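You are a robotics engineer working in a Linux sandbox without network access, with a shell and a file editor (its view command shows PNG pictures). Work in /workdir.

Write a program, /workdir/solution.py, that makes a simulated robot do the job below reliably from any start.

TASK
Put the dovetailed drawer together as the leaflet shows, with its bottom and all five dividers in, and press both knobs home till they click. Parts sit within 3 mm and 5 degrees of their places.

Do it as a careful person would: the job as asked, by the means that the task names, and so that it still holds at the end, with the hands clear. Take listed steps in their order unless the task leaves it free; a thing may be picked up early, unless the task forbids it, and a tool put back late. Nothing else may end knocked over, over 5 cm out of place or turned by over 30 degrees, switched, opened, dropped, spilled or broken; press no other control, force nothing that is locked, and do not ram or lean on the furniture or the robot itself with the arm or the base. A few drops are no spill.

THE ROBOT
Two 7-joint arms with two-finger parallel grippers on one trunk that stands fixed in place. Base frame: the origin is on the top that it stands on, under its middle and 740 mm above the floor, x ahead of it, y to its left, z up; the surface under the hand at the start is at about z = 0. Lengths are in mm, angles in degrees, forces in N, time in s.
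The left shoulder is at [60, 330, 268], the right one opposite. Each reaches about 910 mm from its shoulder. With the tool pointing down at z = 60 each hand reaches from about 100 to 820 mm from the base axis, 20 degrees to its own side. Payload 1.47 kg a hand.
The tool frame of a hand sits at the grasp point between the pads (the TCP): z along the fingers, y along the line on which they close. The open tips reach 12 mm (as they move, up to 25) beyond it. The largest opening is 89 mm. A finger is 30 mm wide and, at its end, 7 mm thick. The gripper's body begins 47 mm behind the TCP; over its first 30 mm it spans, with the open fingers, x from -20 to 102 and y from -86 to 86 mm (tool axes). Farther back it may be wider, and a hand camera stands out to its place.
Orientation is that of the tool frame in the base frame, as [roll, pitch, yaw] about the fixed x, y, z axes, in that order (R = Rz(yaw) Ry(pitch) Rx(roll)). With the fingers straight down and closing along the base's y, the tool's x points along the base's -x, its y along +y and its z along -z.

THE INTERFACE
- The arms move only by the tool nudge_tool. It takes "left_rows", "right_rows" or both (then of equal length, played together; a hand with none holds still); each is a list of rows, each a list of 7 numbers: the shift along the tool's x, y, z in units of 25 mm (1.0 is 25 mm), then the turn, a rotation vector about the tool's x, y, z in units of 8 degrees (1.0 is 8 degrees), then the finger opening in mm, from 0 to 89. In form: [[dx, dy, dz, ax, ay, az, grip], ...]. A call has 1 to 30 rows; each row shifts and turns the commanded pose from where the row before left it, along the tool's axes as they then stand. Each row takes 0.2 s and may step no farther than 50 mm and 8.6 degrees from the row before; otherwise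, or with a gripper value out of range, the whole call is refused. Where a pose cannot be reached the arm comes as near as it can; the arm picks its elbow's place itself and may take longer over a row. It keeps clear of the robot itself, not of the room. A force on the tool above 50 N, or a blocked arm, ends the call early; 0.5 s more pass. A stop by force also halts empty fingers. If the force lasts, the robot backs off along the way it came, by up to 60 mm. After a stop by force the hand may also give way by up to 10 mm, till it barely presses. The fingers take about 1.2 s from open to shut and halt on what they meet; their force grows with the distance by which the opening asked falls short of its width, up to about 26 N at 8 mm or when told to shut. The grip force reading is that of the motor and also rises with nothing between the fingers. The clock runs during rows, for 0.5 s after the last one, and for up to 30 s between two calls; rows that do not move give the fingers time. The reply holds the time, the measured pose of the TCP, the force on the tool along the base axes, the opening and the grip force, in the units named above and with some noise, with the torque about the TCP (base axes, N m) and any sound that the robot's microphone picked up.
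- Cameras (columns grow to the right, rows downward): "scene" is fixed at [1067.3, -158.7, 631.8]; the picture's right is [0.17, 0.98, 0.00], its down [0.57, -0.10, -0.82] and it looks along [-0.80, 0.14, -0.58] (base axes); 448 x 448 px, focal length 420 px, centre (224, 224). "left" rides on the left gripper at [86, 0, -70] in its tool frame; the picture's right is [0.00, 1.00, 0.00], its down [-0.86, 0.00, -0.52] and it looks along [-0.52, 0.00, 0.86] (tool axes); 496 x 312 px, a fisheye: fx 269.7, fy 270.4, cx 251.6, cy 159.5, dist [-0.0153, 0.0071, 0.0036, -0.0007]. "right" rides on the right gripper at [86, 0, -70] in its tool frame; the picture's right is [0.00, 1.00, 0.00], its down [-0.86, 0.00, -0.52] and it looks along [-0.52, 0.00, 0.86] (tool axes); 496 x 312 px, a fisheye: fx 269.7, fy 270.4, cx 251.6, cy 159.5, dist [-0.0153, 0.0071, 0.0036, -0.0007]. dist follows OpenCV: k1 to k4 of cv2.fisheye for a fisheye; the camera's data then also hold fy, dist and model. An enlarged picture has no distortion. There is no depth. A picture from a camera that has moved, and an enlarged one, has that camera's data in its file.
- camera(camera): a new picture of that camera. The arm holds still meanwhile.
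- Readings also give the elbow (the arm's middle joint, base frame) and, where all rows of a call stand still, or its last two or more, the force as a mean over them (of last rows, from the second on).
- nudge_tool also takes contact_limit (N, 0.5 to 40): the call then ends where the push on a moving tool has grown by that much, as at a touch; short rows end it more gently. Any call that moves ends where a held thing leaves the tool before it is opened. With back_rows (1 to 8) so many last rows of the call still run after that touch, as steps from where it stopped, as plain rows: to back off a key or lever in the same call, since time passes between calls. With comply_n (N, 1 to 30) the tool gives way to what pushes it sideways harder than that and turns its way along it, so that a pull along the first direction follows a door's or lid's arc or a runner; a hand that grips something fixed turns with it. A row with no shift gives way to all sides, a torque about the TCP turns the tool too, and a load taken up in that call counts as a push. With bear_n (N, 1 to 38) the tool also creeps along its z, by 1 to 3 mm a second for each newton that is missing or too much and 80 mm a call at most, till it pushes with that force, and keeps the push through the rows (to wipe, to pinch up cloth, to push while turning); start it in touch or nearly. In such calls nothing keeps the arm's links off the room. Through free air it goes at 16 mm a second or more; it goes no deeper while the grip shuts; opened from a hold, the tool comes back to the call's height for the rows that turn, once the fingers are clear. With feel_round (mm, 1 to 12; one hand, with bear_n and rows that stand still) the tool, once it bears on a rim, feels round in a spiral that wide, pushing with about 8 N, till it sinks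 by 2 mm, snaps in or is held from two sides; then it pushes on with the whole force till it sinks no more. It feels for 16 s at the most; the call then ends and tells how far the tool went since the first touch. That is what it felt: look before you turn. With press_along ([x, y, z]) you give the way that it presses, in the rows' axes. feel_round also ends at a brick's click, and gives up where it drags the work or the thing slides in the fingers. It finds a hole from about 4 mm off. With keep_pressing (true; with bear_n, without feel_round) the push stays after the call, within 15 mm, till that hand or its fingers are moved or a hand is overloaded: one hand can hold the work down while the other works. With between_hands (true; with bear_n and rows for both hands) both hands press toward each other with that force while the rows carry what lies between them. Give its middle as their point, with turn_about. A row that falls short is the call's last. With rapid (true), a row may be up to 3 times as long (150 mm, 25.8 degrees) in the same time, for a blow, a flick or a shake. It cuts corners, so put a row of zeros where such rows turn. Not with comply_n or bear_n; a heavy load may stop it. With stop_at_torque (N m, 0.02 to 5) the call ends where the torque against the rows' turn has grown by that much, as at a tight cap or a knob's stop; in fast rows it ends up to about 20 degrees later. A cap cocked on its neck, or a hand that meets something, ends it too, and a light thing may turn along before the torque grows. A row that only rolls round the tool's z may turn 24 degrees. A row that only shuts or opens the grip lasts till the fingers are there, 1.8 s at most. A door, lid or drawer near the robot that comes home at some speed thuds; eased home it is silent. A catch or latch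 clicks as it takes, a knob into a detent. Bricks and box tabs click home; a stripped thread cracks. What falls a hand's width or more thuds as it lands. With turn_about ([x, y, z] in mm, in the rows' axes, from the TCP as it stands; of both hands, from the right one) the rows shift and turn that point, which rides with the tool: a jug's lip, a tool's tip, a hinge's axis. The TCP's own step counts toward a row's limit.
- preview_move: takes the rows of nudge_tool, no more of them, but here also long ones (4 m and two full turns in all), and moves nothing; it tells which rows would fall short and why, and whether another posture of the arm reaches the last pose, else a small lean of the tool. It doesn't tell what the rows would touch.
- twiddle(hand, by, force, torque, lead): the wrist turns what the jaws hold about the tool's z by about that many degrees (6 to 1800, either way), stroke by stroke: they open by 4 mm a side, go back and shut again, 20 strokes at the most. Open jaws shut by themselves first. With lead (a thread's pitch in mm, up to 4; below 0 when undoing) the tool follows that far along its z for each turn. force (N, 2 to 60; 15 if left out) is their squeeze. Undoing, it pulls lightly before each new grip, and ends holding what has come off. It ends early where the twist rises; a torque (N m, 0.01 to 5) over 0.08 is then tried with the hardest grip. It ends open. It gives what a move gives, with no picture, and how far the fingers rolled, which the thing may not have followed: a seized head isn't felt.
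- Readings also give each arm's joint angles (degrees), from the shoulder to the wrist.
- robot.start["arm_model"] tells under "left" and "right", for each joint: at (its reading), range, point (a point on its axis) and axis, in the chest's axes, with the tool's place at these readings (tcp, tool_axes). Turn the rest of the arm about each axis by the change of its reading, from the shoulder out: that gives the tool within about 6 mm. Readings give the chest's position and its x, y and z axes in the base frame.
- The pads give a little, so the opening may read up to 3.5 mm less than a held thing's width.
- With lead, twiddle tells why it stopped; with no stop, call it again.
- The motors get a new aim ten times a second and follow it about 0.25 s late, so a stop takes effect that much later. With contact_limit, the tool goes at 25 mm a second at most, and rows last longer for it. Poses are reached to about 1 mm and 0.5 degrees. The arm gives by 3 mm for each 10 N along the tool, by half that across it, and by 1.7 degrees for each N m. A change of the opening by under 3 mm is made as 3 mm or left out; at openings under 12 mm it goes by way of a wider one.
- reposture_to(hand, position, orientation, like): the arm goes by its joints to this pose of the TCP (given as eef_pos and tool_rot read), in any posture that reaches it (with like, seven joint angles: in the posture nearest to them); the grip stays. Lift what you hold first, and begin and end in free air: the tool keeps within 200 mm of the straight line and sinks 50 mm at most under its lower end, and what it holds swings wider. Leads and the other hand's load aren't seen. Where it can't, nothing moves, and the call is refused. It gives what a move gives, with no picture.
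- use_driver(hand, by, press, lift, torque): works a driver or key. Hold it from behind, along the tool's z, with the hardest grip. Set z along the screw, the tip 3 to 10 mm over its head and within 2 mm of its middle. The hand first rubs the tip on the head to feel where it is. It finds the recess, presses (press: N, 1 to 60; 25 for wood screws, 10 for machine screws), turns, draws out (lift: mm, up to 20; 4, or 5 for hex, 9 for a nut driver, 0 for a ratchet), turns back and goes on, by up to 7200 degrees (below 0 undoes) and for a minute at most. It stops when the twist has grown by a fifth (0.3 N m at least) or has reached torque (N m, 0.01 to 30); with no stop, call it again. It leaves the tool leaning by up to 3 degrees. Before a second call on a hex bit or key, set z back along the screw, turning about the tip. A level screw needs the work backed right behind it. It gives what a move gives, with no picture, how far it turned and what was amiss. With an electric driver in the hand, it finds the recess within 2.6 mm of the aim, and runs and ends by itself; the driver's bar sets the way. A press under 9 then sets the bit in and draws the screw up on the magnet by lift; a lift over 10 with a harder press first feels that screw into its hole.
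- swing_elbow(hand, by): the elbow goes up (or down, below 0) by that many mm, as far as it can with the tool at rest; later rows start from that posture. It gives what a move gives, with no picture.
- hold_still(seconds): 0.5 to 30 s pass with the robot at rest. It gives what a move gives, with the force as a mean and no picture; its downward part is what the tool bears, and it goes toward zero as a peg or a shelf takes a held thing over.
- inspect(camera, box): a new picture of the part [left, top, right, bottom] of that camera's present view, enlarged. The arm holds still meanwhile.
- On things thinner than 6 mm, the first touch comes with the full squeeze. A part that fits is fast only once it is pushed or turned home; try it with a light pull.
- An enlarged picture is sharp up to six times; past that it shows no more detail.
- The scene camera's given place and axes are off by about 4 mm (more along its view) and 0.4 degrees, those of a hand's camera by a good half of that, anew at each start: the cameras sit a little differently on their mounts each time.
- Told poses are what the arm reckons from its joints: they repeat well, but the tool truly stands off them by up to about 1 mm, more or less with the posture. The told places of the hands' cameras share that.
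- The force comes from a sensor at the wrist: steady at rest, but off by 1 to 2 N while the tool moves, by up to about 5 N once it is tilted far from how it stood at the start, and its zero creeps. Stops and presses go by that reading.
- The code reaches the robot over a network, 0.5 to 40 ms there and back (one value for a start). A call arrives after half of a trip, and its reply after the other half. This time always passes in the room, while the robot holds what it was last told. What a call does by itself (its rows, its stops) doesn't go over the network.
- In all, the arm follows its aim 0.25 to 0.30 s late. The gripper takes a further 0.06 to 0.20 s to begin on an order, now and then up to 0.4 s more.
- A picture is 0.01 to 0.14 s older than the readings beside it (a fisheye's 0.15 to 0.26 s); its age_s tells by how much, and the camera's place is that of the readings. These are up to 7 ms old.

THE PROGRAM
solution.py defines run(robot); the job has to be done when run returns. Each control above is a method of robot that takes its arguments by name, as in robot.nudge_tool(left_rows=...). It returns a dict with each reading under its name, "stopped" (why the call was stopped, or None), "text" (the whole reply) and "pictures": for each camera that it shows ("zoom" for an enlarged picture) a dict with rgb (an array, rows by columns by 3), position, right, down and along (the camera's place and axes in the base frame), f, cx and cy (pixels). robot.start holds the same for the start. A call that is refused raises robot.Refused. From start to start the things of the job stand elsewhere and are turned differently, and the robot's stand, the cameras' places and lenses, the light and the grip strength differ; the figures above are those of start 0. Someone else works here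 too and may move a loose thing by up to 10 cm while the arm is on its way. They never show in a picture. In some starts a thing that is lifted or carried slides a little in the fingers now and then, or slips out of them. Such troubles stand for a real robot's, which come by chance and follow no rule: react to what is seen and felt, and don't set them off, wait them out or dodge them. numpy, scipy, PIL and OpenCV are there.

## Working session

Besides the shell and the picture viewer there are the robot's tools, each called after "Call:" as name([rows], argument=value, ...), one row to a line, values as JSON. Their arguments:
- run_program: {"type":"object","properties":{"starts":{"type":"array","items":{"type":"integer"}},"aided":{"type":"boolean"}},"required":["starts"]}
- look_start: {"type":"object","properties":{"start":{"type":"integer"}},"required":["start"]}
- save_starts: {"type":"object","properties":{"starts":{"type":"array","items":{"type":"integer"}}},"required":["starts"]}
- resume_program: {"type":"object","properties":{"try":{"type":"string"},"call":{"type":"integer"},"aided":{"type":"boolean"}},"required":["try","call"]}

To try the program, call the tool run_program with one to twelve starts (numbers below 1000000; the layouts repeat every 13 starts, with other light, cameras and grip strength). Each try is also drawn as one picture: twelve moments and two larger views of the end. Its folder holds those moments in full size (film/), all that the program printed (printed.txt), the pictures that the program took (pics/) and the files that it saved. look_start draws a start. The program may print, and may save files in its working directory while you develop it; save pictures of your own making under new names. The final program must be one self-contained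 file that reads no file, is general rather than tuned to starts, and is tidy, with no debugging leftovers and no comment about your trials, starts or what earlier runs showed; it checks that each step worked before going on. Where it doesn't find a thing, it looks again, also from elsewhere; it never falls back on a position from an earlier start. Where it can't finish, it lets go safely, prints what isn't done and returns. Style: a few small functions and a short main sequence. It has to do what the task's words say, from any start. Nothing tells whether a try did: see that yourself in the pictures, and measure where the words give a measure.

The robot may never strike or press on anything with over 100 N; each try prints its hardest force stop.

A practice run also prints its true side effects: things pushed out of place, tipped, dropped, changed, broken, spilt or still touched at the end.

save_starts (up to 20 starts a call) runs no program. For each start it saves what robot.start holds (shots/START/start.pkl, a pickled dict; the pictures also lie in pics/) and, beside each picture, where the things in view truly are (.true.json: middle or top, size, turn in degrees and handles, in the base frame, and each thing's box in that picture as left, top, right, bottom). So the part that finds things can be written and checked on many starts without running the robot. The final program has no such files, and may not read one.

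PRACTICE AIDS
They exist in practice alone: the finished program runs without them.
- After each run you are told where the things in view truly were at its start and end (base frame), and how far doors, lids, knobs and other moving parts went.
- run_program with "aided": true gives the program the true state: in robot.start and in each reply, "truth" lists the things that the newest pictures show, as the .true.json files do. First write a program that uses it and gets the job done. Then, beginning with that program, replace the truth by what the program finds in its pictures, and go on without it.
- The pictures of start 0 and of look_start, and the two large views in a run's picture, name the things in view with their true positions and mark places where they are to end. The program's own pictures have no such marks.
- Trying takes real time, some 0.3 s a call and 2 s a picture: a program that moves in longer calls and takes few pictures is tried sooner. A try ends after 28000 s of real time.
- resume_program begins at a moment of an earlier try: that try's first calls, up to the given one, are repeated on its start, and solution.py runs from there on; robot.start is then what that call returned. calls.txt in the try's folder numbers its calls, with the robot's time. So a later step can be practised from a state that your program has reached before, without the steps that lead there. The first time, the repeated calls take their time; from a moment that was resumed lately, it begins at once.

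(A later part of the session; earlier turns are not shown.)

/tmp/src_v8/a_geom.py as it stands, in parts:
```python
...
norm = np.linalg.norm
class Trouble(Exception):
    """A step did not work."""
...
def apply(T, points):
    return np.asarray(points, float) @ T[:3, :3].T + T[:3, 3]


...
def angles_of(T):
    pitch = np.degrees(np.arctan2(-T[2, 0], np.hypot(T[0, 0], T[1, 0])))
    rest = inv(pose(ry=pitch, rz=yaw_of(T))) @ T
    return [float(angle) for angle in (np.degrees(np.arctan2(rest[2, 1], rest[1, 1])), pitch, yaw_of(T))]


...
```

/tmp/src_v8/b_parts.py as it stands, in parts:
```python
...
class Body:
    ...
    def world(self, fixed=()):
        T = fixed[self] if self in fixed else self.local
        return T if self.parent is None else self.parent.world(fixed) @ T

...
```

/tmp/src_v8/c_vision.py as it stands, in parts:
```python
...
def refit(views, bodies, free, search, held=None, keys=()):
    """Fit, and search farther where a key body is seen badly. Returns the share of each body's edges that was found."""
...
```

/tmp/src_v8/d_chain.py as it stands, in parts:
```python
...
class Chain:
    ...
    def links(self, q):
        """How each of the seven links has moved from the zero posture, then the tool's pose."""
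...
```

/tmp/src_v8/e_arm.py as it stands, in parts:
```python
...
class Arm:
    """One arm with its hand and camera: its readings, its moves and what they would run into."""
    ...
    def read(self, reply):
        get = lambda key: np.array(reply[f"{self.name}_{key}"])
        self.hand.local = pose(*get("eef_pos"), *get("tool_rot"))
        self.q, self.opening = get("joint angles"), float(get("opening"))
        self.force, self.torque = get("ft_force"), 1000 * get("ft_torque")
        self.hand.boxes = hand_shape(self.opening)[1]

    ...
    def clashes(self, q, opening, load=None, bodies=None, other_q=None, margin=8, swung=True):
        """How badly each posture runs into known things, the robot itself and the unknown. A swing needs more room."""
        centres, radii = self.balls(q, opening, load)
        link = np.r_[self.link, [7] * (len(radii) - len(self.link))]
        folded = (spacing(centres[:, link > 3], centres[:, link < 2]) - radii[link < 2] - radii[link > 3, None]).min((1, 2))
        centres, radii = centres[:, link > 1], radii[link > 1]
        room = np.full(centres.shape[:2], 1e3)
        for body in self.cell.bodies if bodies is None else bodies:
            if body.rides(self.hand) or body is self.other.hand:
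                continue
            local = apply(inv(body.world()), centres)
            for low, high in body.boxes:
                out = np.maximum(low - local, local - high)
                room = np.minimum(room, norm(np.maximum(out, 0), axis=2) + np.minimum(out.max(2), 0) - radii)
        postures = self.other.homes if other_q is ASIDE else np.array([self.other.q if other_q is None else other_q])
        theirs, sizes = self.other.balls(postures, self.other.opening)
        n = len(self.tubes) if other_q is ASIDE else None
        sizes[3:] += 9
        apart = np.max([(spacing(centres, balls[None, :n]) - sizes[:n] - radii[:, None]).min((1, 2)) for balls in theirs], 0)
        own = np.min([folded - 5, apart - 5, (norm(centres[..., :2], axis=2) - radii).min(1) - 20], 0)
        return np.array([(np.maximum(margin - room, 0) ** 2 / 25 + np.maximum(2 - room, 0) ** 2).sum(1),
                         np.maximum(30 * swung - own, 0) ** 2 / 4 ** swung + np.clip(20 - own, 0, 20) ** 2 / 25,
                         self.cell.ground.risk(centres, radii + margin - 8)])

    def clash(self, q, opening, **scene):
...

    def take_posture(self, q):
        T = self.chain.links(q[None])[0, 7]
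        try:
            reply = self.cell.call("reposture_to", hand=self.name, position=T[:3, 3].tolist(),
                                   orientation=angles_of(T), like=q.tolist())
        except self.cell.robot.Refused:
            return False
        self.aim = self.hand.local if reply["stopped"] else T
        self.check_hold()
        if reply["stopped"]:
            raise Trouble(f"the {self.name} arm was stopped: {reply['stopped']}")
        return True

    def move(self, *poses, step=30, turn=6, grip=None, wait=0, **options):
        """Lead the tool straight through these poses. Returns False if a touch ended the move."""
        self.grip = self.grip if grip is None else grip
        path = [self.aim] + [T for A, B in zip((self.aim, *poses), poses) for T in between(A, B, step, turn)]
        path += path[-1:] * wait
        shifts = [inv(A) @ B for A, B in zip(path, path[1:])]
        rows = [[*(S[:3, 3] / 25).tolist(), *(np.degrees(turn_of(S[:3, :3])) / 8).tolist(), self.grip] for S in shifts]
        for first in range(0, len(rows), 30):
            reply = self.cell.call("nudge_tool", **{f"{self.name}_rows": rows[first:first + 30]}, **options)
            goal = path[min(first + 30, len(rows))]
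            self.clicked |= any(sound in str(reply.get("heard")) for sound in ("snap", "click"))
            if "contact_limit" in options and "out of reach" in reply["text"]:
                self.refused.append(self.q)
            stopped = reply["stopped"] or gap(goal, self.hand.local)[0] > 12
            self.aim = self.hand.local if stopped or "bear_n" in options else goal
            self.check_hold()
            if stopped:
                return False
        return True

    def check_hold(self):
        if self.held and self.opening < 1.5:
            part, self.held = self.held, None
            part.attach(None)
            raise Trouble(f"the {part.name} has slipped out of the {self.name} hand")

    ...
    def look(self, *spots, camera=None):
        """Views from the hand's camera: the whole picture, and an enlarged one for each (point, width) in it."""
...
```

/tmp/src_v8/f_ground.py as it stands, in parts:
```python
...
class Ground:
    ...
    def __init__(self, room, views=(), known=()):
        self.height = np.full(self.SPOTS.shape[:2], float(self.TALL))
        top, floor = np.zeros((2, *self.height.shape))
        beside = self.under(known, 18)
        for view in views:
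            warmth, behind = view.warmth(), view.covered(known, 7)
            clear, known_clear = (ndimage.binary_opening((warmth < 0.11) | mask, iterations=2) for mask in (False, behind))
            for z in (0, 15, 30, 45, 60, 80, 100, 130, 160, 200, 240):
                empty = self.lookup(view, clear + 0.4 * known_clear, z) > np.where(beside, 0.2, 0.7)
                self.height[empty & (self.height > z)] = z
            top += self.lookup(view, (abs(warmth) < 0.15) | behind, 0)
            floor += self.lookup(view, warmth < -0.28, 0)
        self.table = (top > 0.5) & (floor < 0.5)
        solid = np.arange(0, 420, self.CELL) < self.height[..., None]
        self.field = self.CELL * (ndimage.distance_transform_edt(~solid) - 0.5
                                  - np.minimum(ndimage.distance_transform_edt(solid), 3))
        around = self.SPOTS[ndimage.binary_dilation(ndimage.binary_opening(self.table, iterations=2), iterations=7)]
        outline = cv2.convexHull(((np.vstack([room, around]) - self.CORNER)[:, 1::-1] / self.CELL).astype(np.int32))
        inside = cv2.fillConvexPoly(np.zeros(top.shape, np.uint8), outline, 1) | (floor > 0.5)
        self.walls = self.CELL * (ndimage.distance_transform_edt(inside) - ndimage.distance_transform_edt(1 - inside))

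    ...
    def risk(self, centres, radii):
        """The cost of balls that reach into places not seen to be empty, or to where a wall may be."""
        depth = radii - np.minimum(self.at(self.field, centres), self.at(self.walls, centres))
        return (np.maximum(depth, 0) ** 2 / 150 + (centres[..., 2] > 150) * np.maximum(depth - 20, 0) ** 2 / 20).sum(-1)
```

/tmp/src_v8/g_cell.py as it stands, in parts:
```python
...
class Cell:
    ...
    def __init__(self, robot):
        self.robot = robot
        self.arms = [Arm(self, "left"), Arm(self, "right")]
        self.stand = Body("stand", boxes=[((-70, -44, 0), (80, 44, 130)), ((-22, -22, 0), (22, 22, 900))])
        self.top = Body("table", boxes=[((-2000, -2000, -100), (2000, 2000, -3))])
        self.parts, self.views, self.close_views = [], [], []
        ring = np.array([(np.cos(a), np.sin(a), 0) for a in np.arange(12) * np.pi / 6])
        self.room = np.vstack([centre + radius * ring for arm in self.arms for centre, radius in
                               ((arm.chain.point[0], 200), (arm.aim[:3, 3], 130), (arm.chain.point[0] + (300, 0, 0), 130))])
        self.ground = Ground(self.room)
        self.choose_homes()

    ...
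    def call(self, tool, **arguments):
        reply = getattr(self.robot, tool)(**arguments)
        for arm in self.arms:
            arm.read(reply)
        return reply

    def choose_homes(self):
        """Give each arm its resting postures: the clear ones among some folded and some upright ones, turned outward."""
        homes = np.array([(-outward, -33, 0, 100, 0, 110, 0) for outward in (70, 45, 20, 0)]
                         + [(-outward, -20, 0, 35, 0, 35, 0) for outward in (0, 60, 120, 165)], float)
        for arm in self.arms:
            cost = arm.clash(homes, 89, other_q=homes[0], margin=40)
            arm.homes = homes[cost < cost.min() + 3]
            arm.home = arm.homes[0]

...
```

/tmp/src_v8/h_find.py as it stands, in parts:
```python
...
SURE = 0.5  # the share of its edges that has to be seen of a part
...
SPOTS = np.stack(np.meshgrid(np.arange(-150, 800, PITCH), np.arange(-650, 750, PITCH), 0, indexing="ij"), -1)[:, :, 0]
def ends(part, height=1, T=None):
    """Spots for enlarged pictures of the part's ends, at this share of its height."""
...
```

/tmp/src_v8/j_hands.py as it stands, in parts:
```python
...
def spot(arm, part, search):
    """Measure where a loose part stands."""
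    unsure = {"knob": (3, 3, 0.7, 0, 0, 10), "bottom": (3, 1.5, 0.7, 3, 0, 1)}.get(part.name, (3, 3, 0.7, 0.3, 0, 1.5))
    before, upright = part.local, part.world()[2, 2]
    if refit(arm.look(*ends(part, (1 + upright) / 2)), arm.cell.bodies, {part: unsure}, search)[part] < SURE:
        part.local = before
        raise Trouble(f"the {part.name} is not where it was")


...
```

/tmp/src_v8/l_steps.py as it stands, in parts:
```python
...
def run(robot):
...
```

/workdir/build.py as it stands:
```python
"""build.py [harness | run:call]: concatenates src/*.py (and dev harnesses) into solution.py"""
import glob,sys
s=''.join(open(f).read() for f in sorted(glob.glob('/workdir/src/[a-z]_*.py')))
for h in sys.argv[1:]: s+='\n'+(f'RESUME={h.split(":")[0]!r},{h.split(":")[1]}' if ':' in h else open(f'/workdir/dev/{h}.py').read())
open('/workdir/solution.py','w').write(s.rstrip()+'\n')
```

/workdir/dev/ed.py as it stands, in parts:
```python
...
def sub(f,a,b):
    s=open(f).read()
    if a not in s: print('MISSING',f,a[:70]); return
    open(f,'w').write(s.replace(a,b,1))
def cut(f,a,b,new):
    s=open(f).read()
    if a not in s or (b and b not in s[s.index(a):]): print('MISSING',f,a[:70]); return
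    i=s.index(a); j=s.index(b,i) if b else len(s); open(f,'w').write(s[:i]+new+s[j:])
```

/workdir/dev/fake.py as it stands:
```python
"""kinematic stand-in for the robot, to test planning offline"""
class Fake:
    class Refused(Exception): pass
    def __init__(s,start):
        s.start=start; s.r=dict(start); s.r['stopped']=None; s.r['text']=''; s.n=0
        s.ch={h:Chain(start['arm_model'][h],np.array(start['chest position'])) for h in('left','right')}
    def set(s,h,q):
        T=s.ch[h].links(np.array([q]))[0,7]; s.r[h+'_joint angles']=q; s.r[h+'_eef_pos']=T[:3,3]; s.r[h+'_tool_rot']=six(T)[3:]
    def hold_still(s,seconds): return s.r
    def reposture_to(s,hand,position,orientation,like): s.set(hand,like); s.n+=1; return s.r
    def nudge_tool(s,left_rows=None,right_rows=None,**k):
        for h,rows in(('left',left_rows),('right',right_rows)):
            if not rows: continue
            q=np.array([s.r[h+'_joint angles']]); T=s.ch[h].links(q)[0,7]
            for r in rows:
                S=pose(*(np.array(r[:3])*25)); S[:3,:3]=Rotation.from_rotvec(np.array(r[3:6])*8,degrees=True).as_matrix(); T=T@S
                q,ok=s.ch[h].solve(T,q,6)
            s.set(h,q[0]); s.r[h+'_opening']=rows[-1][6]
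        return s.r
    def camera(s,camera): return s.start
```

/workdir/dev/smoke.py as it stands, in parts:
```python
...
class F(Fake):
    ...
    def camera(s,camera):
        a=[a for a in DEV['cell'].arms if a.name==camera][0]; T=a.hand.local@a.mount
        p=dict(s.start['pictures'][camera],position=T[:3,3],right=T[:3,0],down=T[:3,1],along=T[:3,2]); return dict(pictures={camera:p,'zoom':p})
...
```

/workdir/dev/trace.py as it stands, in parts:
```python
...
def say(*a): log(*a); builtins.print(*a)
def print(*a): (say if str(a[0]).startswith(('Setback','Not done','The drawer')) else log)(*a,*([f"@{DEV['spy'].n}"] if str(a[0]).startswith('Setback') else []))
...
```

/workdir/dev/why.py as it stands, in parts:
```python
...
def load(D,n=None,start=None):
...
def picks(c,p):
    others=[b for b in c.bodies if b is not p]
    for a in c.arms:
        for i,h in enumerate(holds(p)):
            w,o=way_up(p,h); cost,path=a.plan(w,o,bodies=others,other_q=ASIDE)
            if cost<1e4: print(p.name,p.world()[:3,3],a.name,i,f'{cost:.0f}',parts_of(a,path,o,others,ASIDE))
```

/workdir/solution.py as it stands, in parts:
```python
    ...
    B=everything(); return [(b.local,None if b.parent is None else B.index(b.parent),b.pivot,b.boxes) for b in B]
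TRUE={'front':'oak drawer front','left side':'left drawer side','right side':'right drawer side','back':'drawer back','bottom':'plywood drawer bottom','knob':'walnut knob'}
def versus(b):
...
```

```bash
cd /workdir && for f in $(grep -l "not where it was" runs/0[23]*/printed.txt); do d=$(dirname $f); echo "== $d"; grep -B12 -m1 "not where it was" $d/log.txt | grep -E ">>|err|Setback" | cut -c1-140 | tail -5; done; echo; for d in runs/03[358]_*; do awk -v d=$d '/>> pick/{p=1} p&&/FIT#/{print d,$0; p=0}' $d/log.txt; done | python3 -c "
import sys,re
for l in sys.stdin:
    m=re.search(r'moved \[([^\]]*)\]',l); v=[float(x) for x in m.group(1).split()]
    if max(abs(v[0]),abs(v[1]))>4: print(l[:150].strip())
"
```

```text
== runs/023_start29
78 103s >> choose_site
78 103s >> stand_front front
78 103s >> pick right front
85 140s        front 0.17 err [-66.5 224.9  -0.2] yaw -11.2 tilt 90
== runs/027_start41
1413 1752s        knob 0.97 err [ 0.7  0.5 -0.2] yaw -15.6 tilt 163
1420 1759s        knob 0.11 err [10.4  2.1 -7.2] yaw 12.6 tilt 180
1420 1759s        knob 0.39 err [-0.1  4.9 -5.7] yaw 32.1 tilt 180
1420 1759s        knob 0.42 err [-0.3  4.7 -5.6] yaw 31.1 tilt 180
1420 1759s Setback: the knob is not where it was. @1420
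== runs/027_start43
667 899s        bottom 0.69 err [-21.7   5.3 -31.2] yaw 0.2 tilt 90
675 908s        bottom 0.05 err [-94.1 -18.3  22.9] yaw 8.5 tilt 141
675 908s        bottom 0.03 err [-99.6 -18.   21. ] yaw 6.5 tilt 141
675 908s        bottom 0.02 err [-100.7  -18.9   21. ] yaw 6.1 tilt 141
675 908s Setback: the bottom is not where it was. @675
== runs/027_start44
667 928s        bottom 0.31 err [-43.3 -22.7  13.2] yaw -1.3 tilt 90
675 935s        bottom 0.03 err [-69.6 -64.6   1.6] yaw 0.6 tilt 116
675 935s        bottom 0.12 err [-74.2 -51.3  -6.9] yaw 0.1 tilt 116
675 935s        bottom 0.11 err [-74.1 -51.3  -6.9] yaw 0.0 tilt 116
675 935s Setback: the bottom is not where it was. @675
== runs/029_start45
584 811s        front 0.43 err [-4.4  2.5 -3.4] yaw 8.0 tilt 127
584 811s        left side 0.35 err [-7.7 13.7  0.4] yaw 7.7 tilt 36
584 811s        right side 0.36 err [15.9 21.7 -4.9] yaw 12.1 tilt 37
584 811s        bottom 0.52 err [ 54.7 -10.7   2.2] yaw -34.7 tilt 33
589 831s Setback: the drawer is not where it was. @589
== runs/029_start46
249 466s        left side 0.31 err [-4.1 24.2 15.8] yaw -0.0 tilt 75
249 466s        left side 0.31 err [-3.9 24.1 13.7] yaw -0.1 tilt 75
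249 466s        left side 0.31 err [-3.9 24.1 13.3] yaw -0.1 tilt 75
249 466s Setback: the left side is not where it was. @249
== runs/029_start47
1207 1527s        knob 0.36 err [-398.    18.4 -110.2] yaw 39.8 tilt 75
1207 1527s        knob 0.38 err [-398.    18.3 -109.7] yaw 39.8 tilt 75
1207 1527s        knob 0.38 err [-398.    18.2 -109.6] yaw 39.8 tilt 75
1207 1527s Setback: the knob is not where it was. @1207
== runs/035_start74
1316 1756s        knob 0.65 err [ 14.    0.1 -21.3] yaw 4.8 tilt 90
1320 1759s        knob 0.18 err [ 11.7 -20.8 -22.5] yaw 1.7 tilt 92
1320 1759s        knob 0.08 err [ 33.7 -21.9 -16.2] yaw 16.7 tilt 92
1320 1759s        knob 0.09 err [ 34.7 -22.  -15.9] yaw 16.5 tilt 92
1320 1759s Setback: the knob is not where it was. @1320
== runs/037_start73
140 266s        knob 0.28 err [ 0.2  3.5 -0.4] yaw -25.5 tilt 76
140 266s        knob 0.71 err [-0.9  4.3  5.3] yaw -21.6 tilt 76
140 266s        knob 0.71 err [-0.9  4.3  5.2] yaw -21.5 tilt 76
146 274s        knob 0.00 err [1.3 4.  1.3] yaw -16.0 tilt 75
146 274s Setback: the knob is not where it was. @146

runs/035_start74 1316 1756s FIT#96 2 views; knob: moved [ 7.7  5.1  0.2 -0.   0.   5.8];
runs/035_start76 1052 1304s FIT#89 2 views; knob: moved [ 0.8  4.8  0.1  0.   0.  -5.7];
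runs/035_start77 1110 1375s FIT#87 2 views; knob: moved [ 0.2  5.3  0.2  0.   0.  -5.3];
runs/038_start82 1288 1641s FIT#90 2 views; knob: moved [ 0.5 -4.9  0.4  0.   0.   5.2];
runs/038_start86 1114 1354s FIT#77 2 views; knob: moved [-0.5 -4.5  0.3  0.   0.   5.4];
runs/038_start89 1054 1255s FIT#84 2 views; knob: moved [ 1.5  4.6  0.1 -0.  -0.  -5.3];
runs/038_start90 831 1002s FIT#62 3 views; short divider: moved [-1.1 -5.  -0.   0.  -0.  -0.2];
runs/038_start90 943 1122s FIT#70 3 views; short divider: moved [-1.5 -6.  -0.1  0.  -0.  -0.4];
runs/038_start90 1153 1409s FIT#90 2 views; knob: moved [-0.1  4.1 -0.1 -0.   0.  -5.1];
```

```bash
cd /workdir && grep -A1 -E "FIT#[0-9]+ [0-9] views; (short|long) divider: moved|FIT#[0-9]+ [0-9] views; bottom: moved" runs/038_start90/log.txt | grep -v "^--" | cut -c1-130 | head -40; echo; for d in runs/038_*; do echo $d $(awk '/^[0-9]+ [0-9]+s +(repos|nudge)/{ if (match($0,/F \[[^]]*\]/)) {s=substr($0,RSTART+3,RLENGTH-4); split(s,a," "); f=sqrt(a[1]^2+a[2]^2+a[3]^2); if (f>6 && $0 ~ /limNone/ && $0 !~ / o 0.0 /) printf "%s:%.0f ", $1, f}}' $d/log.txt); done
```

```text
317 427s FIT#20 3 views; bottom: moved [-1.4 -1.3  0.8  2.9 -0.   0.2];
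317 427s        bottom 0.67 err [-1.4 -2.5  0.3] yaw -0.1 tilt 93
317 427s FIT#21 3 views; bottom: moved [-1.4 -1.3  0.9  2.9 -0.   0.2];
317 427s        bottom 0.66 err [-1.4 -2.5  0.5] yaw -0.1 tilt 93
317 427s FIT#22 3 views; bottom: moved [-0. -0.  0. -0.  0.  0.];
317 427s        bottom 0.66 err [-1.4 -2.5  0.5] yaw -0.1 tilt 93
322 429s FIT#23 3 views; bottom: moved [-0.  -0.2  0.  -0.1 -0.  -0. ];
322 429s        bottom 0.76 err [-1.4 -2.7  0.4] yaw -0.2 tilt 93
513 659s FIT#40 3 views; long divider: moved [-1.5 -1.8  0.4  0.1 -0.   0.1];
513 659s        long divider 0.97 err [-2.  -1.9  0.4] yaw -0.2 tilt 0
518 662s FIT#41 3 views; long divider: moved [ 0.  -0.4  0.1 -0.4 -0.  -0. ];
518 662s        long divider 0.97 err [-1.9 -2.2  0.4] yaw -0.2 tilt 0
623 779s FIT#47 3 views; long divider: moved [-1.3 -3.6  0.5  0.  -0.  -0. ];
623 779s        long divider 0.99 err [-0.9 -2.1  0.5] yaw -0.4 tilt 0
628 782s FIT#48 3 views; long divider: moved [ 0.1 -0.6 -0.1 -0.6 -0.   0. ];
628 782s        long divider 0.99 err [-0.8 -2.5  0.4] yaw -0.3 tilt 0
721 885s FIT#54 3 views; short divider: moved [-1.  -3.9 -0.   0.1 -0.  -0.1];
721 885s        short divider 0.99 err [-0.7 -1.3 -0. ] yaw -0.4 tilt 0
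726 888s FIT#55 3 views; short divider: moved [ 0.2 -0.3  0.1  0.  -0.   0. ];
726 888s        short divider 0.98 err [-0.4 -1.7  0.1] yaw -0.3 tilt 0
831 1002s FIT#62 3 views; short divider: moved [-1.1 -5.  -0.   0.  -0.  -0.2];
831 1002s        short divider 0.98 err [-1.2 -2.6 -0. ] yaw -0.5 tilt 0
836 1005s FIT#63 3 views; short divider: moved [ 0.1 -0.2  0.1 -0.  -0.   0.1];
836 1005s        short divider 0.99 err [-1.1 -2.8  0.1] yaw -0.4 tilt 0
943 1122s FIT#70 3 views; short divider: moved [-1.5 -6.  -0.1  0.  -0.  -0.4];
943 1122s        short divider 0.90 err [-0.8 -2.  -0.1] yaw 0.3 tilt 0
948 1125s FIT#71 3 views; short divider: moved [ 0.1 -0.3  0.2 -0.2 -0.   0. ];
948 1125s        short divider 0.99 err [-0.7 -2.3  0.1] yaw 0.3 tilt 0

runs/038_start82
runs/038_start83
runs/038_start84
runs/038_start85
runs/038_start86
runs/038_start87
runs/038_start88
runs/038_start89
runs/038_start90
runs/038_start91 255:33 258:33 259:31
runs/038_start92
runs/038_start93
```

```bash
cd /workdir && for f in $(grep -l "slipped\|held thing" runs/0[23]*/printed.txt); do d=$(dirname $f); for n in $(grep -E "slipped|held thing" $f | sed 's/.*@//'); do echo "== $d $n $(grep "@$n" $f | cut -c1-70)"; awk -v n=$n '$1>=n-4 && $1<=n' $d/log.txt | grep -E "nudge|repos|<<" | sed 's/F \[.*\] o/o/; s/q \[.*\]//' | cut -c1-150; done; done
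```

```text
== runs/027_start42 1994 Setback: the short divider has slipped out of the left hand. @1994
1990 2775s    repos r n0 limNone pos [ 258.  -284.3  271.5] rot [154.1  -1.  -59. ] o 0.0   ['stops so far: 1']
1991 2776s    repos r n0 limNone pos [ 301.4 -301.3  340.7] rot [ 170.7   -7.3 -120.8] o 0.0   ['stops so far: 1']
1992 2778s    repos r n0 limNone pos [ 350.4 -330.3  400. ] rot [179.8  -0.2 180. ] o 0.0   ['stops so far: 1']
1992 2778s << stand_clear 
1993 2782s    repos l n0 limNone pos [419.7 322.8 326.5] rot [179.3   4.3 114.3] o 4.8   ['stops so far: 1']
1994 2783s    repos l n0 limNone pos [460.5 239.8 189. ] rot [180.    0.1  46. ] o 0.0  {'heard': 'thud'} ['heard: thud', 'stops so far: 1']
== runs/027_start42 1995 Setback: the left arm was stopped: stopped (left hand): the held thing
1991 2776s    repos r n0 limNone pos [ 301.4 -301.3  340.7] rot [ 170.7   -7.3 -120.8] o 0.0   ['stops so far: 1']
1992 2778s    repos r n0 limNone pos [ 350.4 -330.3  400. ] rot [179.8  -0.2 180. ] o 0.0   ['stops so far: 1']
1992 2778s << stand_clear 
1993 2782s    repos l n0 limNone pos [419.7 322.8 326.5] rot [179.3   4.3 114.3] o 4.8   ['stops so far: 1']
1994 2783s    repos l n0 limNone pos [460.5 239.8 189. ] rot [180.    0.1  46. ] o 0.0  {'heard': 'thud'} ['heard: thud', 'stops so far: 1']
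1995 2784s    repos l n0 limNone pos [460.3 239.8 188.9] rot [180.    0.1  45.9] o 0.0 stopped (left hand): the held thing left the tool; the commande
== runs/029_start48 289 Setback: the right side has slipped out of the left hand. @289
285 473s    nudge l n1 limNone pos [ 369.  -269.5   65.5] rot [-179.9    0.  -175.1] o 32.0   
286 474s    nudge l n1 limNone pos [ 367.6 -269.5   64.6] rot [-179.9    0.  -175.1] o 32.0   
287 475s    nudge l n1 limNone pos [ 368.4 -269.6   64.6] rot [-179.9    0.  -175.1] o 32.0   
288 476s    nudge l n1 limNone pos [ 368.4 -269.5   64.5] rot [-179.9    0.  -175.1] o 14.0   
289 478s    nudge l n5 limNone pos [ 368.1 -270.2   90.1] rot [-179.9    0.  -175.1] o 0.0 stopped in row 5 (left hand): the held thing left the tool;
== runs/033_start64 254 Setback: the right side has slipped out of the left hand. @254
250 357s    nudge l n1 limNone pos [ 317.1 -271.3   65.5] rot [ 179.9   -0.1 -175.4] o 32.0    
251 358s    nudge l n1 limNone pos [ 317.1 -271.3   65.5] rot [ 179.9   -0.1 -175.4] o 14.0    
252 360s    nudge l n5 limNone pos [ 317.6 -270.8   90. ] rot [ 179.9   -0.1 -175.4] o 14.0    
253 362s    nudge l n4 limNone pos [ 317.3 -270.6  194.9] rot [ 179.9   -0.1 -175.4] o 14.0    
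253 362s << pick left right side 
254 363s    repos l n0 limNone pos [ 410.9 -100.7  201.4] rot [-179.5    0.2 -122. ] o 0.0 
== runs/035_start81 1438 Setback: the knob has slipped out of the left hand. @1438
1436 1755s    nudge l n7 limNone pos [345.8  75.3  49.8] rot [179.9  11.4  90.8] o 24.3    
1437 1757s    nudge r n7 limNone pos [ 351.1 -138.4  142.9] rot [179.9   0.4 -88.9] o 0.0    
1438 1759s    nudge l n7 limNone pos [344.8  94.6 147.1] rot [179.9  11.4  90.7] o 0.0 
== runs/038_start82 288 Setback: the right side has slipped out of the left hand. @288
284 418s    repos l n0 limNone pos [ 298.7 -142.2  296.8] rot [178.8   0.7 -99.1] o 14.1    
285 419s    repos l n0 limNone pos [ 272.  -138.5  243.3] rot [178.7   0.6 -58.3] o 14.1    
286 421s    repos l n0 limNone pos [ 244.8 -124.2  189.5] rot [178.8   1.  -17.3] o 14.1    
287 423s    repos l n0 limNone pos [201.6 -97.3 195. ] rot [180.    0.8  36.6] o 14.1    
288 424s    repos l n0 limNone pos [170.9 -73.3 195.2] rot [179.9   0.1  79.1] o 0.0 
== runs/038_start83 203 Setback: the front has slipped out of the left hand. @203
199 344s    nudge l n11 lim5 pos [ 203.6 -129.    57.3] rot [-180.     0.1  -80.1] o 35.9    
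200 345s    nudge l n1 limNone pos [ 203.7 -129.2   57.8] rot [-180.     0.   -80.1] o 35.9    
201 346s    nudge l n1 limNone pos [ 203.7 -129.2   57.8] rot [-180.    0.  -80.] o 18.1    
202 348s    nudge l n5 limNone pos [ 204.6 -129.3   83.3] rot [-180.    0.  -80.] o 18.1    
203 349s    nudge l n4 limNone pos [ 204.2 -129.2  187.8] rot [-180.     0.   -80.1] o 0.0 
== runs/038_start83 1396 Setback: the knob has slipped out of the right hand. @1396
1392 1820s    nudge r n1 limNone pos [ 476.9 -424.9   27.4] rot [179.9   0.1  11.3] o 36.7    
1393 1821s    nudge r n1 limNone pos [ 476.9 -424.8   27.3] rot [179.9   0.1  11.3] o 24.3    
1394 1823s    nudge r n5 limNone pos [ 476.6 -424.5   52.5] rot [179.9   0.1  11.3] o 24.3    
1395 1824s    nudge r n4 limNone pos [ 475.7 -424.6  157.6] rot [179.9   0.1  11.3] o 24.3    
1395 1824s << pick right knob 
1396 1826s    repos r n0 limNone pos [ 476.3 -356.1  157. ] rot [-176.1    0.8   -9.3] o 0.0 
== runs/038_start85 472 Setback: the back has slipped out of the left hand. @472
468 591s    nudge l n1 limNone pos [ 302.1 -315.8   53.1] rot [179.2   0.1 172.7] o 31.7    
469 592s    nudge l n1 limNone pos [ 300.9 -315.6   53.2] rot [179.2   0.1 172.7] o 31.7    
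470 593s    nudge l n1 limNone pos [ 301.  -315.6   53.1] rot [179.2   0.1 172.7] o 12.0    
471 595s    nudge l n5 limNone pos [ 301.1 -315.6   78.4] rot [179.2   0.  172.7] o 12.0    
472 596s    nudge l n4 limNone pos [ 300.7 -317.2  182.3] rot [179.3   0.1 172.6] o 0.0 
== runs/038_start85 706 Setback: the back has slipped out of the left hand. @706
702 1032s    nudge l n1 limNone pos [ 250.4 -251.2   29.5] rot [-179.4   -0.1  -25.3] o 68.5    
703 1032s    nudge l n1 limNone pos [ 251.  -251.8   28.4] rot [-179.4   -0.1  -25.3] o 68.5    
704 1034s    nudge l n1 limNone pos [ 251.1 -251.8   28.5] rot [-179.5   -0.1  -25.3] o 49.6    
705 1035s    nudge l n5 limNone pos [ 251.2 -251.8   51.4] rot [-179.5   -0.2  -25.3] o 29.6 
706 1037s    nudge l n7 limNone pos [ 250.5 -251.9  151.5] rot [-179.5   -0.1  -25.3] o 0.0    
== runs/038_start92 272 Setback: the right side has slipped out of the right hand. @272
268 392s    nudge r n1 limNone pos [ 355.9 -347.6   94.9] rot [-179.8    0.1  173.3] o 32.0    
269 394s    nudge r n10 lim5 pos [ 355.8 -347.6   65.7] rot [-179.8    0.1  173.3] o 32.0    
270 395s    nudge r n1 limNone pos [ 355.8 -347.6   65.7] rot [-179.8    0.1  173.3] o 32.0    
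271 397s    nudge r n1 limNone pos [ 355.8 -347.5   65.7] rot [-179.8    0.2  173.3] o 14.0    
272 398s    nudge r n5 limNone pos [ 356.  -347.7   90.4] rot [-179.8    0.2  173.3] o 0.0 
```

```bash
cd /workdir && python3 - <<'EOF'
exec(open('dev/ed.py').read())
sub('src/f_ground.py','''        around = self.SPOTS[ndimage.binary_dilation(ndimage.binary_opening(self.table, iterations=2), iterations=7)]
''','''        patches = ndimage.label(ndimage.binary_opening(self.table, iterations=2))[0]
        largest = 1 + np.argmax(np.bincount(patches.ravel(), minlength=2)[1:])
        around = self.SPOTS[ndimage.binary_dilation(patches == largest, iterations=7)]
''')
sub('src/g_cell.py','for outward in (0, 60, 120, 165)], float)','for outward in (0, 60, 120, 165, -45)], float)')
sub('src/g_cell.py','self.parts, self.views, self.close_views = [], [], []','self.parts, self.views, self.close_views, self.bumps = [], [], [], []')
sub('src/e_arm.py','''        return np.array([(np.maximum(margin - room, 0) ** 2 / 25 + np.maximum(2 - room, 0) ** 2).sum(1),
                         np.maximum(30 * swung - own, 0) ** 2 / 4 ** swung + np.clip(20 - own, 0, 20) ** 2 / 25,
                         self.cell.ground.risk(centres, radii + margin - 8)])
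''','''        cramped = np.maximum(30 * swung - own, 0) ** 2 / 4 ** swung + np.clip(20 - own, 0, 20) ** 2 / 25
        bumped = sum(50 * (norm(centres - place, axis=2) - radii < 40).any(1) for place in self.cell.bumps)
        return np.array([(np.maximum(margin - room, 0) ** 2 / 25 + np.maximum(2 - room, 0) ** 2).sum(1),
                         np.minimum(cramped, 120 + cramped / 20),  # the robot itself refuses what is truly too near
                         self.cell.ground.risk(centres, radii + margin - 8) + bumped])
''')
cut('src/e_arm.py','    def take_posture(self, q):','    def move(self','''    def reposture(self, q):
        """Returns the robot's reply, or None if it refuses."""
        T = self.chain.links(q[None])[0, 7]
        try:
            reply = self.cell.call("reposture_to", hand=self.name, position=T[:3, 3].tolist(),
                                   orientation=angles_of(T), like=q.tolist())
        except self.cell.robot.Refused:
            return None
        self.aim = self.hand.local if reply["stopped"] else T
        self.check_hold()
        return reply

    def take_posture(self, q):
        """Swing one leg. A hand that meets something goes back, and the place is avoided from then on."""
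        before, reply = self.q, self.reposture(q)
        if reply and ("force" in str(reply["stopped"]) or norm(self.force) > 15):
            self.cell.bumps += [self.hand.local[:3, 3], self.camera.world()[:3, 3]]
            self.reposture(before)
            self.cell.choose_homes()
            raise Trouble(f"the {self.name} hand has met something")
        return bool(reply) and not reply["stopped"]

''')
sub('src/j_hands.py','''    unsure = {"knob": (3, 3, 0.7, 0, 0, 10), "bottom": (3, 1.5, 0.7, 3, 0, 1)}.get(part.name, (3, 3, 0.7, 0.3, 0, 1.5))
    before, upright = part.local, part.world()[2, 2]
    if refit(arm.look(*ends(part, (1 + upright) / 2)), arm.cell.bodies, {part: unsure}, search)[part] < SURE:
''','''    before, upright = part.local, part.world()[2, 2]
    rise, enough = (0.7, SURE) if abs(upright) > 0.5 else (0, 0.8 * SURE)
    unsure = {"knob": (3, 3, rise, 0, 0, 10), "bottom": (3, 1.5, rise, 3, 0, 1)}.get(part.name, (3, 3, rise, 0.3, 0, 1.5))
    if refit(arm.look(*ends(part, (1 + upright) / 2)), arm.cell.bodies, {part: unsure}, search)[part] < enough:
''')
EOF
cat > dev/drop.py <<'EOF'
# ---- practice: drop one part per start, at a chosen phase of its carry
def plan_drop(robot):
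    key=int(abs(robot.start['left_eef_pos'][0]*10+robot.start['right_eef_pos'][1]*10))
    return key
_pick2,_take_posture=pick,Arm.take_posture
def drop_now(arm):
    p=arm.held; say('DROP',p.name,DEV['spy'].n,apply(p.world(),p.middle))
    arm.cell.call('nudge_tool',**{arm.name+'_rows':[[0,0,0,0,0,0,arm.opening+7]]*2}); DEV['drop']=None
    arm.cell.call('nudge_tool',**{arm.name+'_rows':[[0,0,0,0,0,0,arm.opening]]*2})
    arm.move(grip=0,wait=3)
    arm.check_hold()
def pick(arm,part,hold):
    _pick2(arm,part,hold)
    if 'drop' not in DEV: DEV['drop']=DROPS[DEV['layout']]
    if DEV['drop'] and part is DEV['kit'].parts[DEV['drop'][0]] and DEV['drop'][1]==0: drop_now(arm)
def take_posture(s,q):
    d=DEV.get('drop')
    if d and s.held is DEV['kit'].parts[d[0]]:
        a=s.held.__dict__.setdefault('origin',s.aim[:2,3].copy()); b=apply(DEV['kit'].drawer.world(),(0,60,0))[:2]
        for u in np.linspace(0,1,11):
            qq=s.q+u*(q-s.q); P=s.chain.links(qq[None])[0,7,:2,3]
            if norm(P-b)<max((1-d[1])*norm(a-b),50):
                if u>0: _take_posture(s,qq)
                drop_now(s)
    return _take_posture(s,q)
Arm.take_posture=take_posture
_ts=take_stock
def take_stock(c,k):
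    _ts(c,k)
    if 'layout' not in DEV:
        F=apply(k.front.world(),k.front.middle)[:2]
        DEV['layout']=int(np.argmin(norm(np.array(FRONTS)-F,axis=1)))
    else:
        say('STOCK',DEV['spy'].n,[p.name for p in k.parts if p.world()[0,3]<-2000])
FRONTS=[(326,-101),(238,-87),(200,-56),(-999,-999),(147,-53),(204,-128),(230,-92),(150,-67),(292,240),(179,-53),(236,-123),(208,-66),(142,-50)]
# index in kit.parts: 5 bottom, 6-7 long, 8-10 short
DROPS=[(6,0.5),(5,0),(5,0.5),(6,0),(6,0),(7,1),(8,0),(9,0.5),(8,1),(7,0),(10,0),(6,1),(5,1)]
EOF
python3 - <<'EOF'
exec(open('/workdir/dev/why.py').read())
import subprocess; subprocess.run('cd /workdir; python3 build.py trace',shell=True)
EOF
cat dev/load.py; python3 - <<'EOF'
exec(open('/workdir/dev/why.py').read())
c,k=load('/workdir/runs/038_start85')
p=[d for d in k.dividers if d.parent is not k.drawer][0]
picks(c,p)
for a in c.arms: print(a.homes, a.chain.links(a.homes)[:,7,:3,3])
EOF
```

```text
import glob
for _f in sorted(glob.glob('/workdir/src/[a-z]_*.py'))+['/workdir/dev/dbg.py']:
    exec(compile(open(_f).read(),_f,'exec'))
short divider [164. 234.  12.] right 0 6 things/self/ground [0. 6. 0.] swung [0.] strain 0 q [ 80.  32.  -0. 103.   0.  46.  -6.]
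short divider [164. 234.  12.] right 1 4 things/self/ground [0. 2. 0.] swung [0.] strain 2 q [ 94.  33. -16. 102.  12.  46. 167.]
[[ -70.  -33.    0.  100.    0.  110.    0.]
 [ -45.  -33.    0.  100.    0.  110.    0.]
 [ -20.  -33.    0.  100.    0.  110.    0.]
 [   0.  -33.    0.  100.    0.  110.    0.]
 [   0.  -20.    0.   35.    0.   35.    0.]
 [ -60.  -20.    0.   35.    0.   35.    0.]
 [-120.  -20.    0.   35.    0.   35.    0.]
 [-165.  -20.    0.   35.    0.   35.    0.]
 [  45.  -20.    0.   35.    0.   35.    0.]] [[ 148.  573.  505.]
 [ 242.  513.  505.]
 [ 303.  418.  505.]
 [ 318.  330.  505.]
 [ 163.  330. 1129.]
 [ 112.  419. 1129.]
 [   8.  419. 1129.]
 [ -40.  357. 1129.]
 [ 133.  257. 1129.]]
[[ -20.  -33.    0.  100.    0.  110.    0.]
 [   0.  -33.    0.  100.    0.  110.    0.]
 [   0.  -20.    0.   35.    0.   35.    0.]
 [ -60.  -20.    0.   35.    0.   35.    0.]
 [-120.  -20.    0.   35.    0.   35.    0.]
 [-165.  -20.    0.   35.    0.   35.    0.]
 [  45.  -20.    0.   35.    0.   35.    0.]] [[ 302. -418.  505.]
 [ 318. -330.  505.]
 [ 163. -330. 1129.]
 [ 111. -420. 1129.]
 [   8. -419. 1129.]
 [ -40. -357. 1129.]
 [ 133. -257. 1129.]]
```

```bash
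cd /workdir && python3 - <<'EOF'
import pickle
st=pickle.load(open('/workdir/runs/035_start81/start.pkl','rb')); c=[t['centre'] for t in st['truth'] if t['name']=='oak drawer front'][0]; print(c, st['truth'][0])
s=open('dev/drop.py').read().replace('(-999,-999)',f'({c[0]:.0f},{c[1]:.0f})')
s=s.replace('''def plan_drop(robot):
    key=int(abs(robot.start['left_eef_pos'][0]*10+robot.start['right_eef_pos'][1]*10))
    return key
''','')
s+='''DEV['max']=2
_leaflet=leaflet
def leaflet(kit):
    L=_leaflet(kit)
    if 'layout' not in DEV: return L
    i=[p for _,p in L].index(kit.parts[DROPS[DEV['layout']][0]])
    return L[:i+1]
'''
open('dev/drop.py','w').write(s)
EOF
python3 build.py trace; (python3 dev/smoke.py 57 2>&1 | tail -3) & (python3 dev/smoke.py 65 2>&1 | tail -3); wait; python3 build.py trace drop; python3 -c "import ast;ast.parse(open('solution.py').read())"
```

```text
[205.0, -61.0, 31.0] {'name': 'oak drawer front', 'centre': [205.0, -61.0, 31.0], 'size': [232.0, 62.0, 18.0], 'yaw': -73.0, 'tilt': 90, 'foot_top_z': [0.0, 62.0]}
homes [318. 330.] [ 148. -573.] knob:2ll front:0ll left side:0rr right sid:0ll bottom:1rr back:0ll long divi:0rr long divi:0rr short div:27rr short div:27rr short div:27ll knob:3ll knob:6ll The drawer is together, and both knobs are home.
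calls 1020 t 0.0
65 site [ 340. -136.    0.    0.   -0.  180.] 70s
homes [148. 573.] [ 303. -418.] front:0ll left side:0rr right sid:1rr bottom:1ll back:0rr long divi:0rr long divi:0rr short div:27rr short div:27rr short div:27rr knob:4rr knob:266rr knob:0rr knob:7rr The drawer is together, and both knobs are home.
calls 1027 t 0.0
57 site [ 340. -144.    0.    0.   -0.    0.] 74s
```

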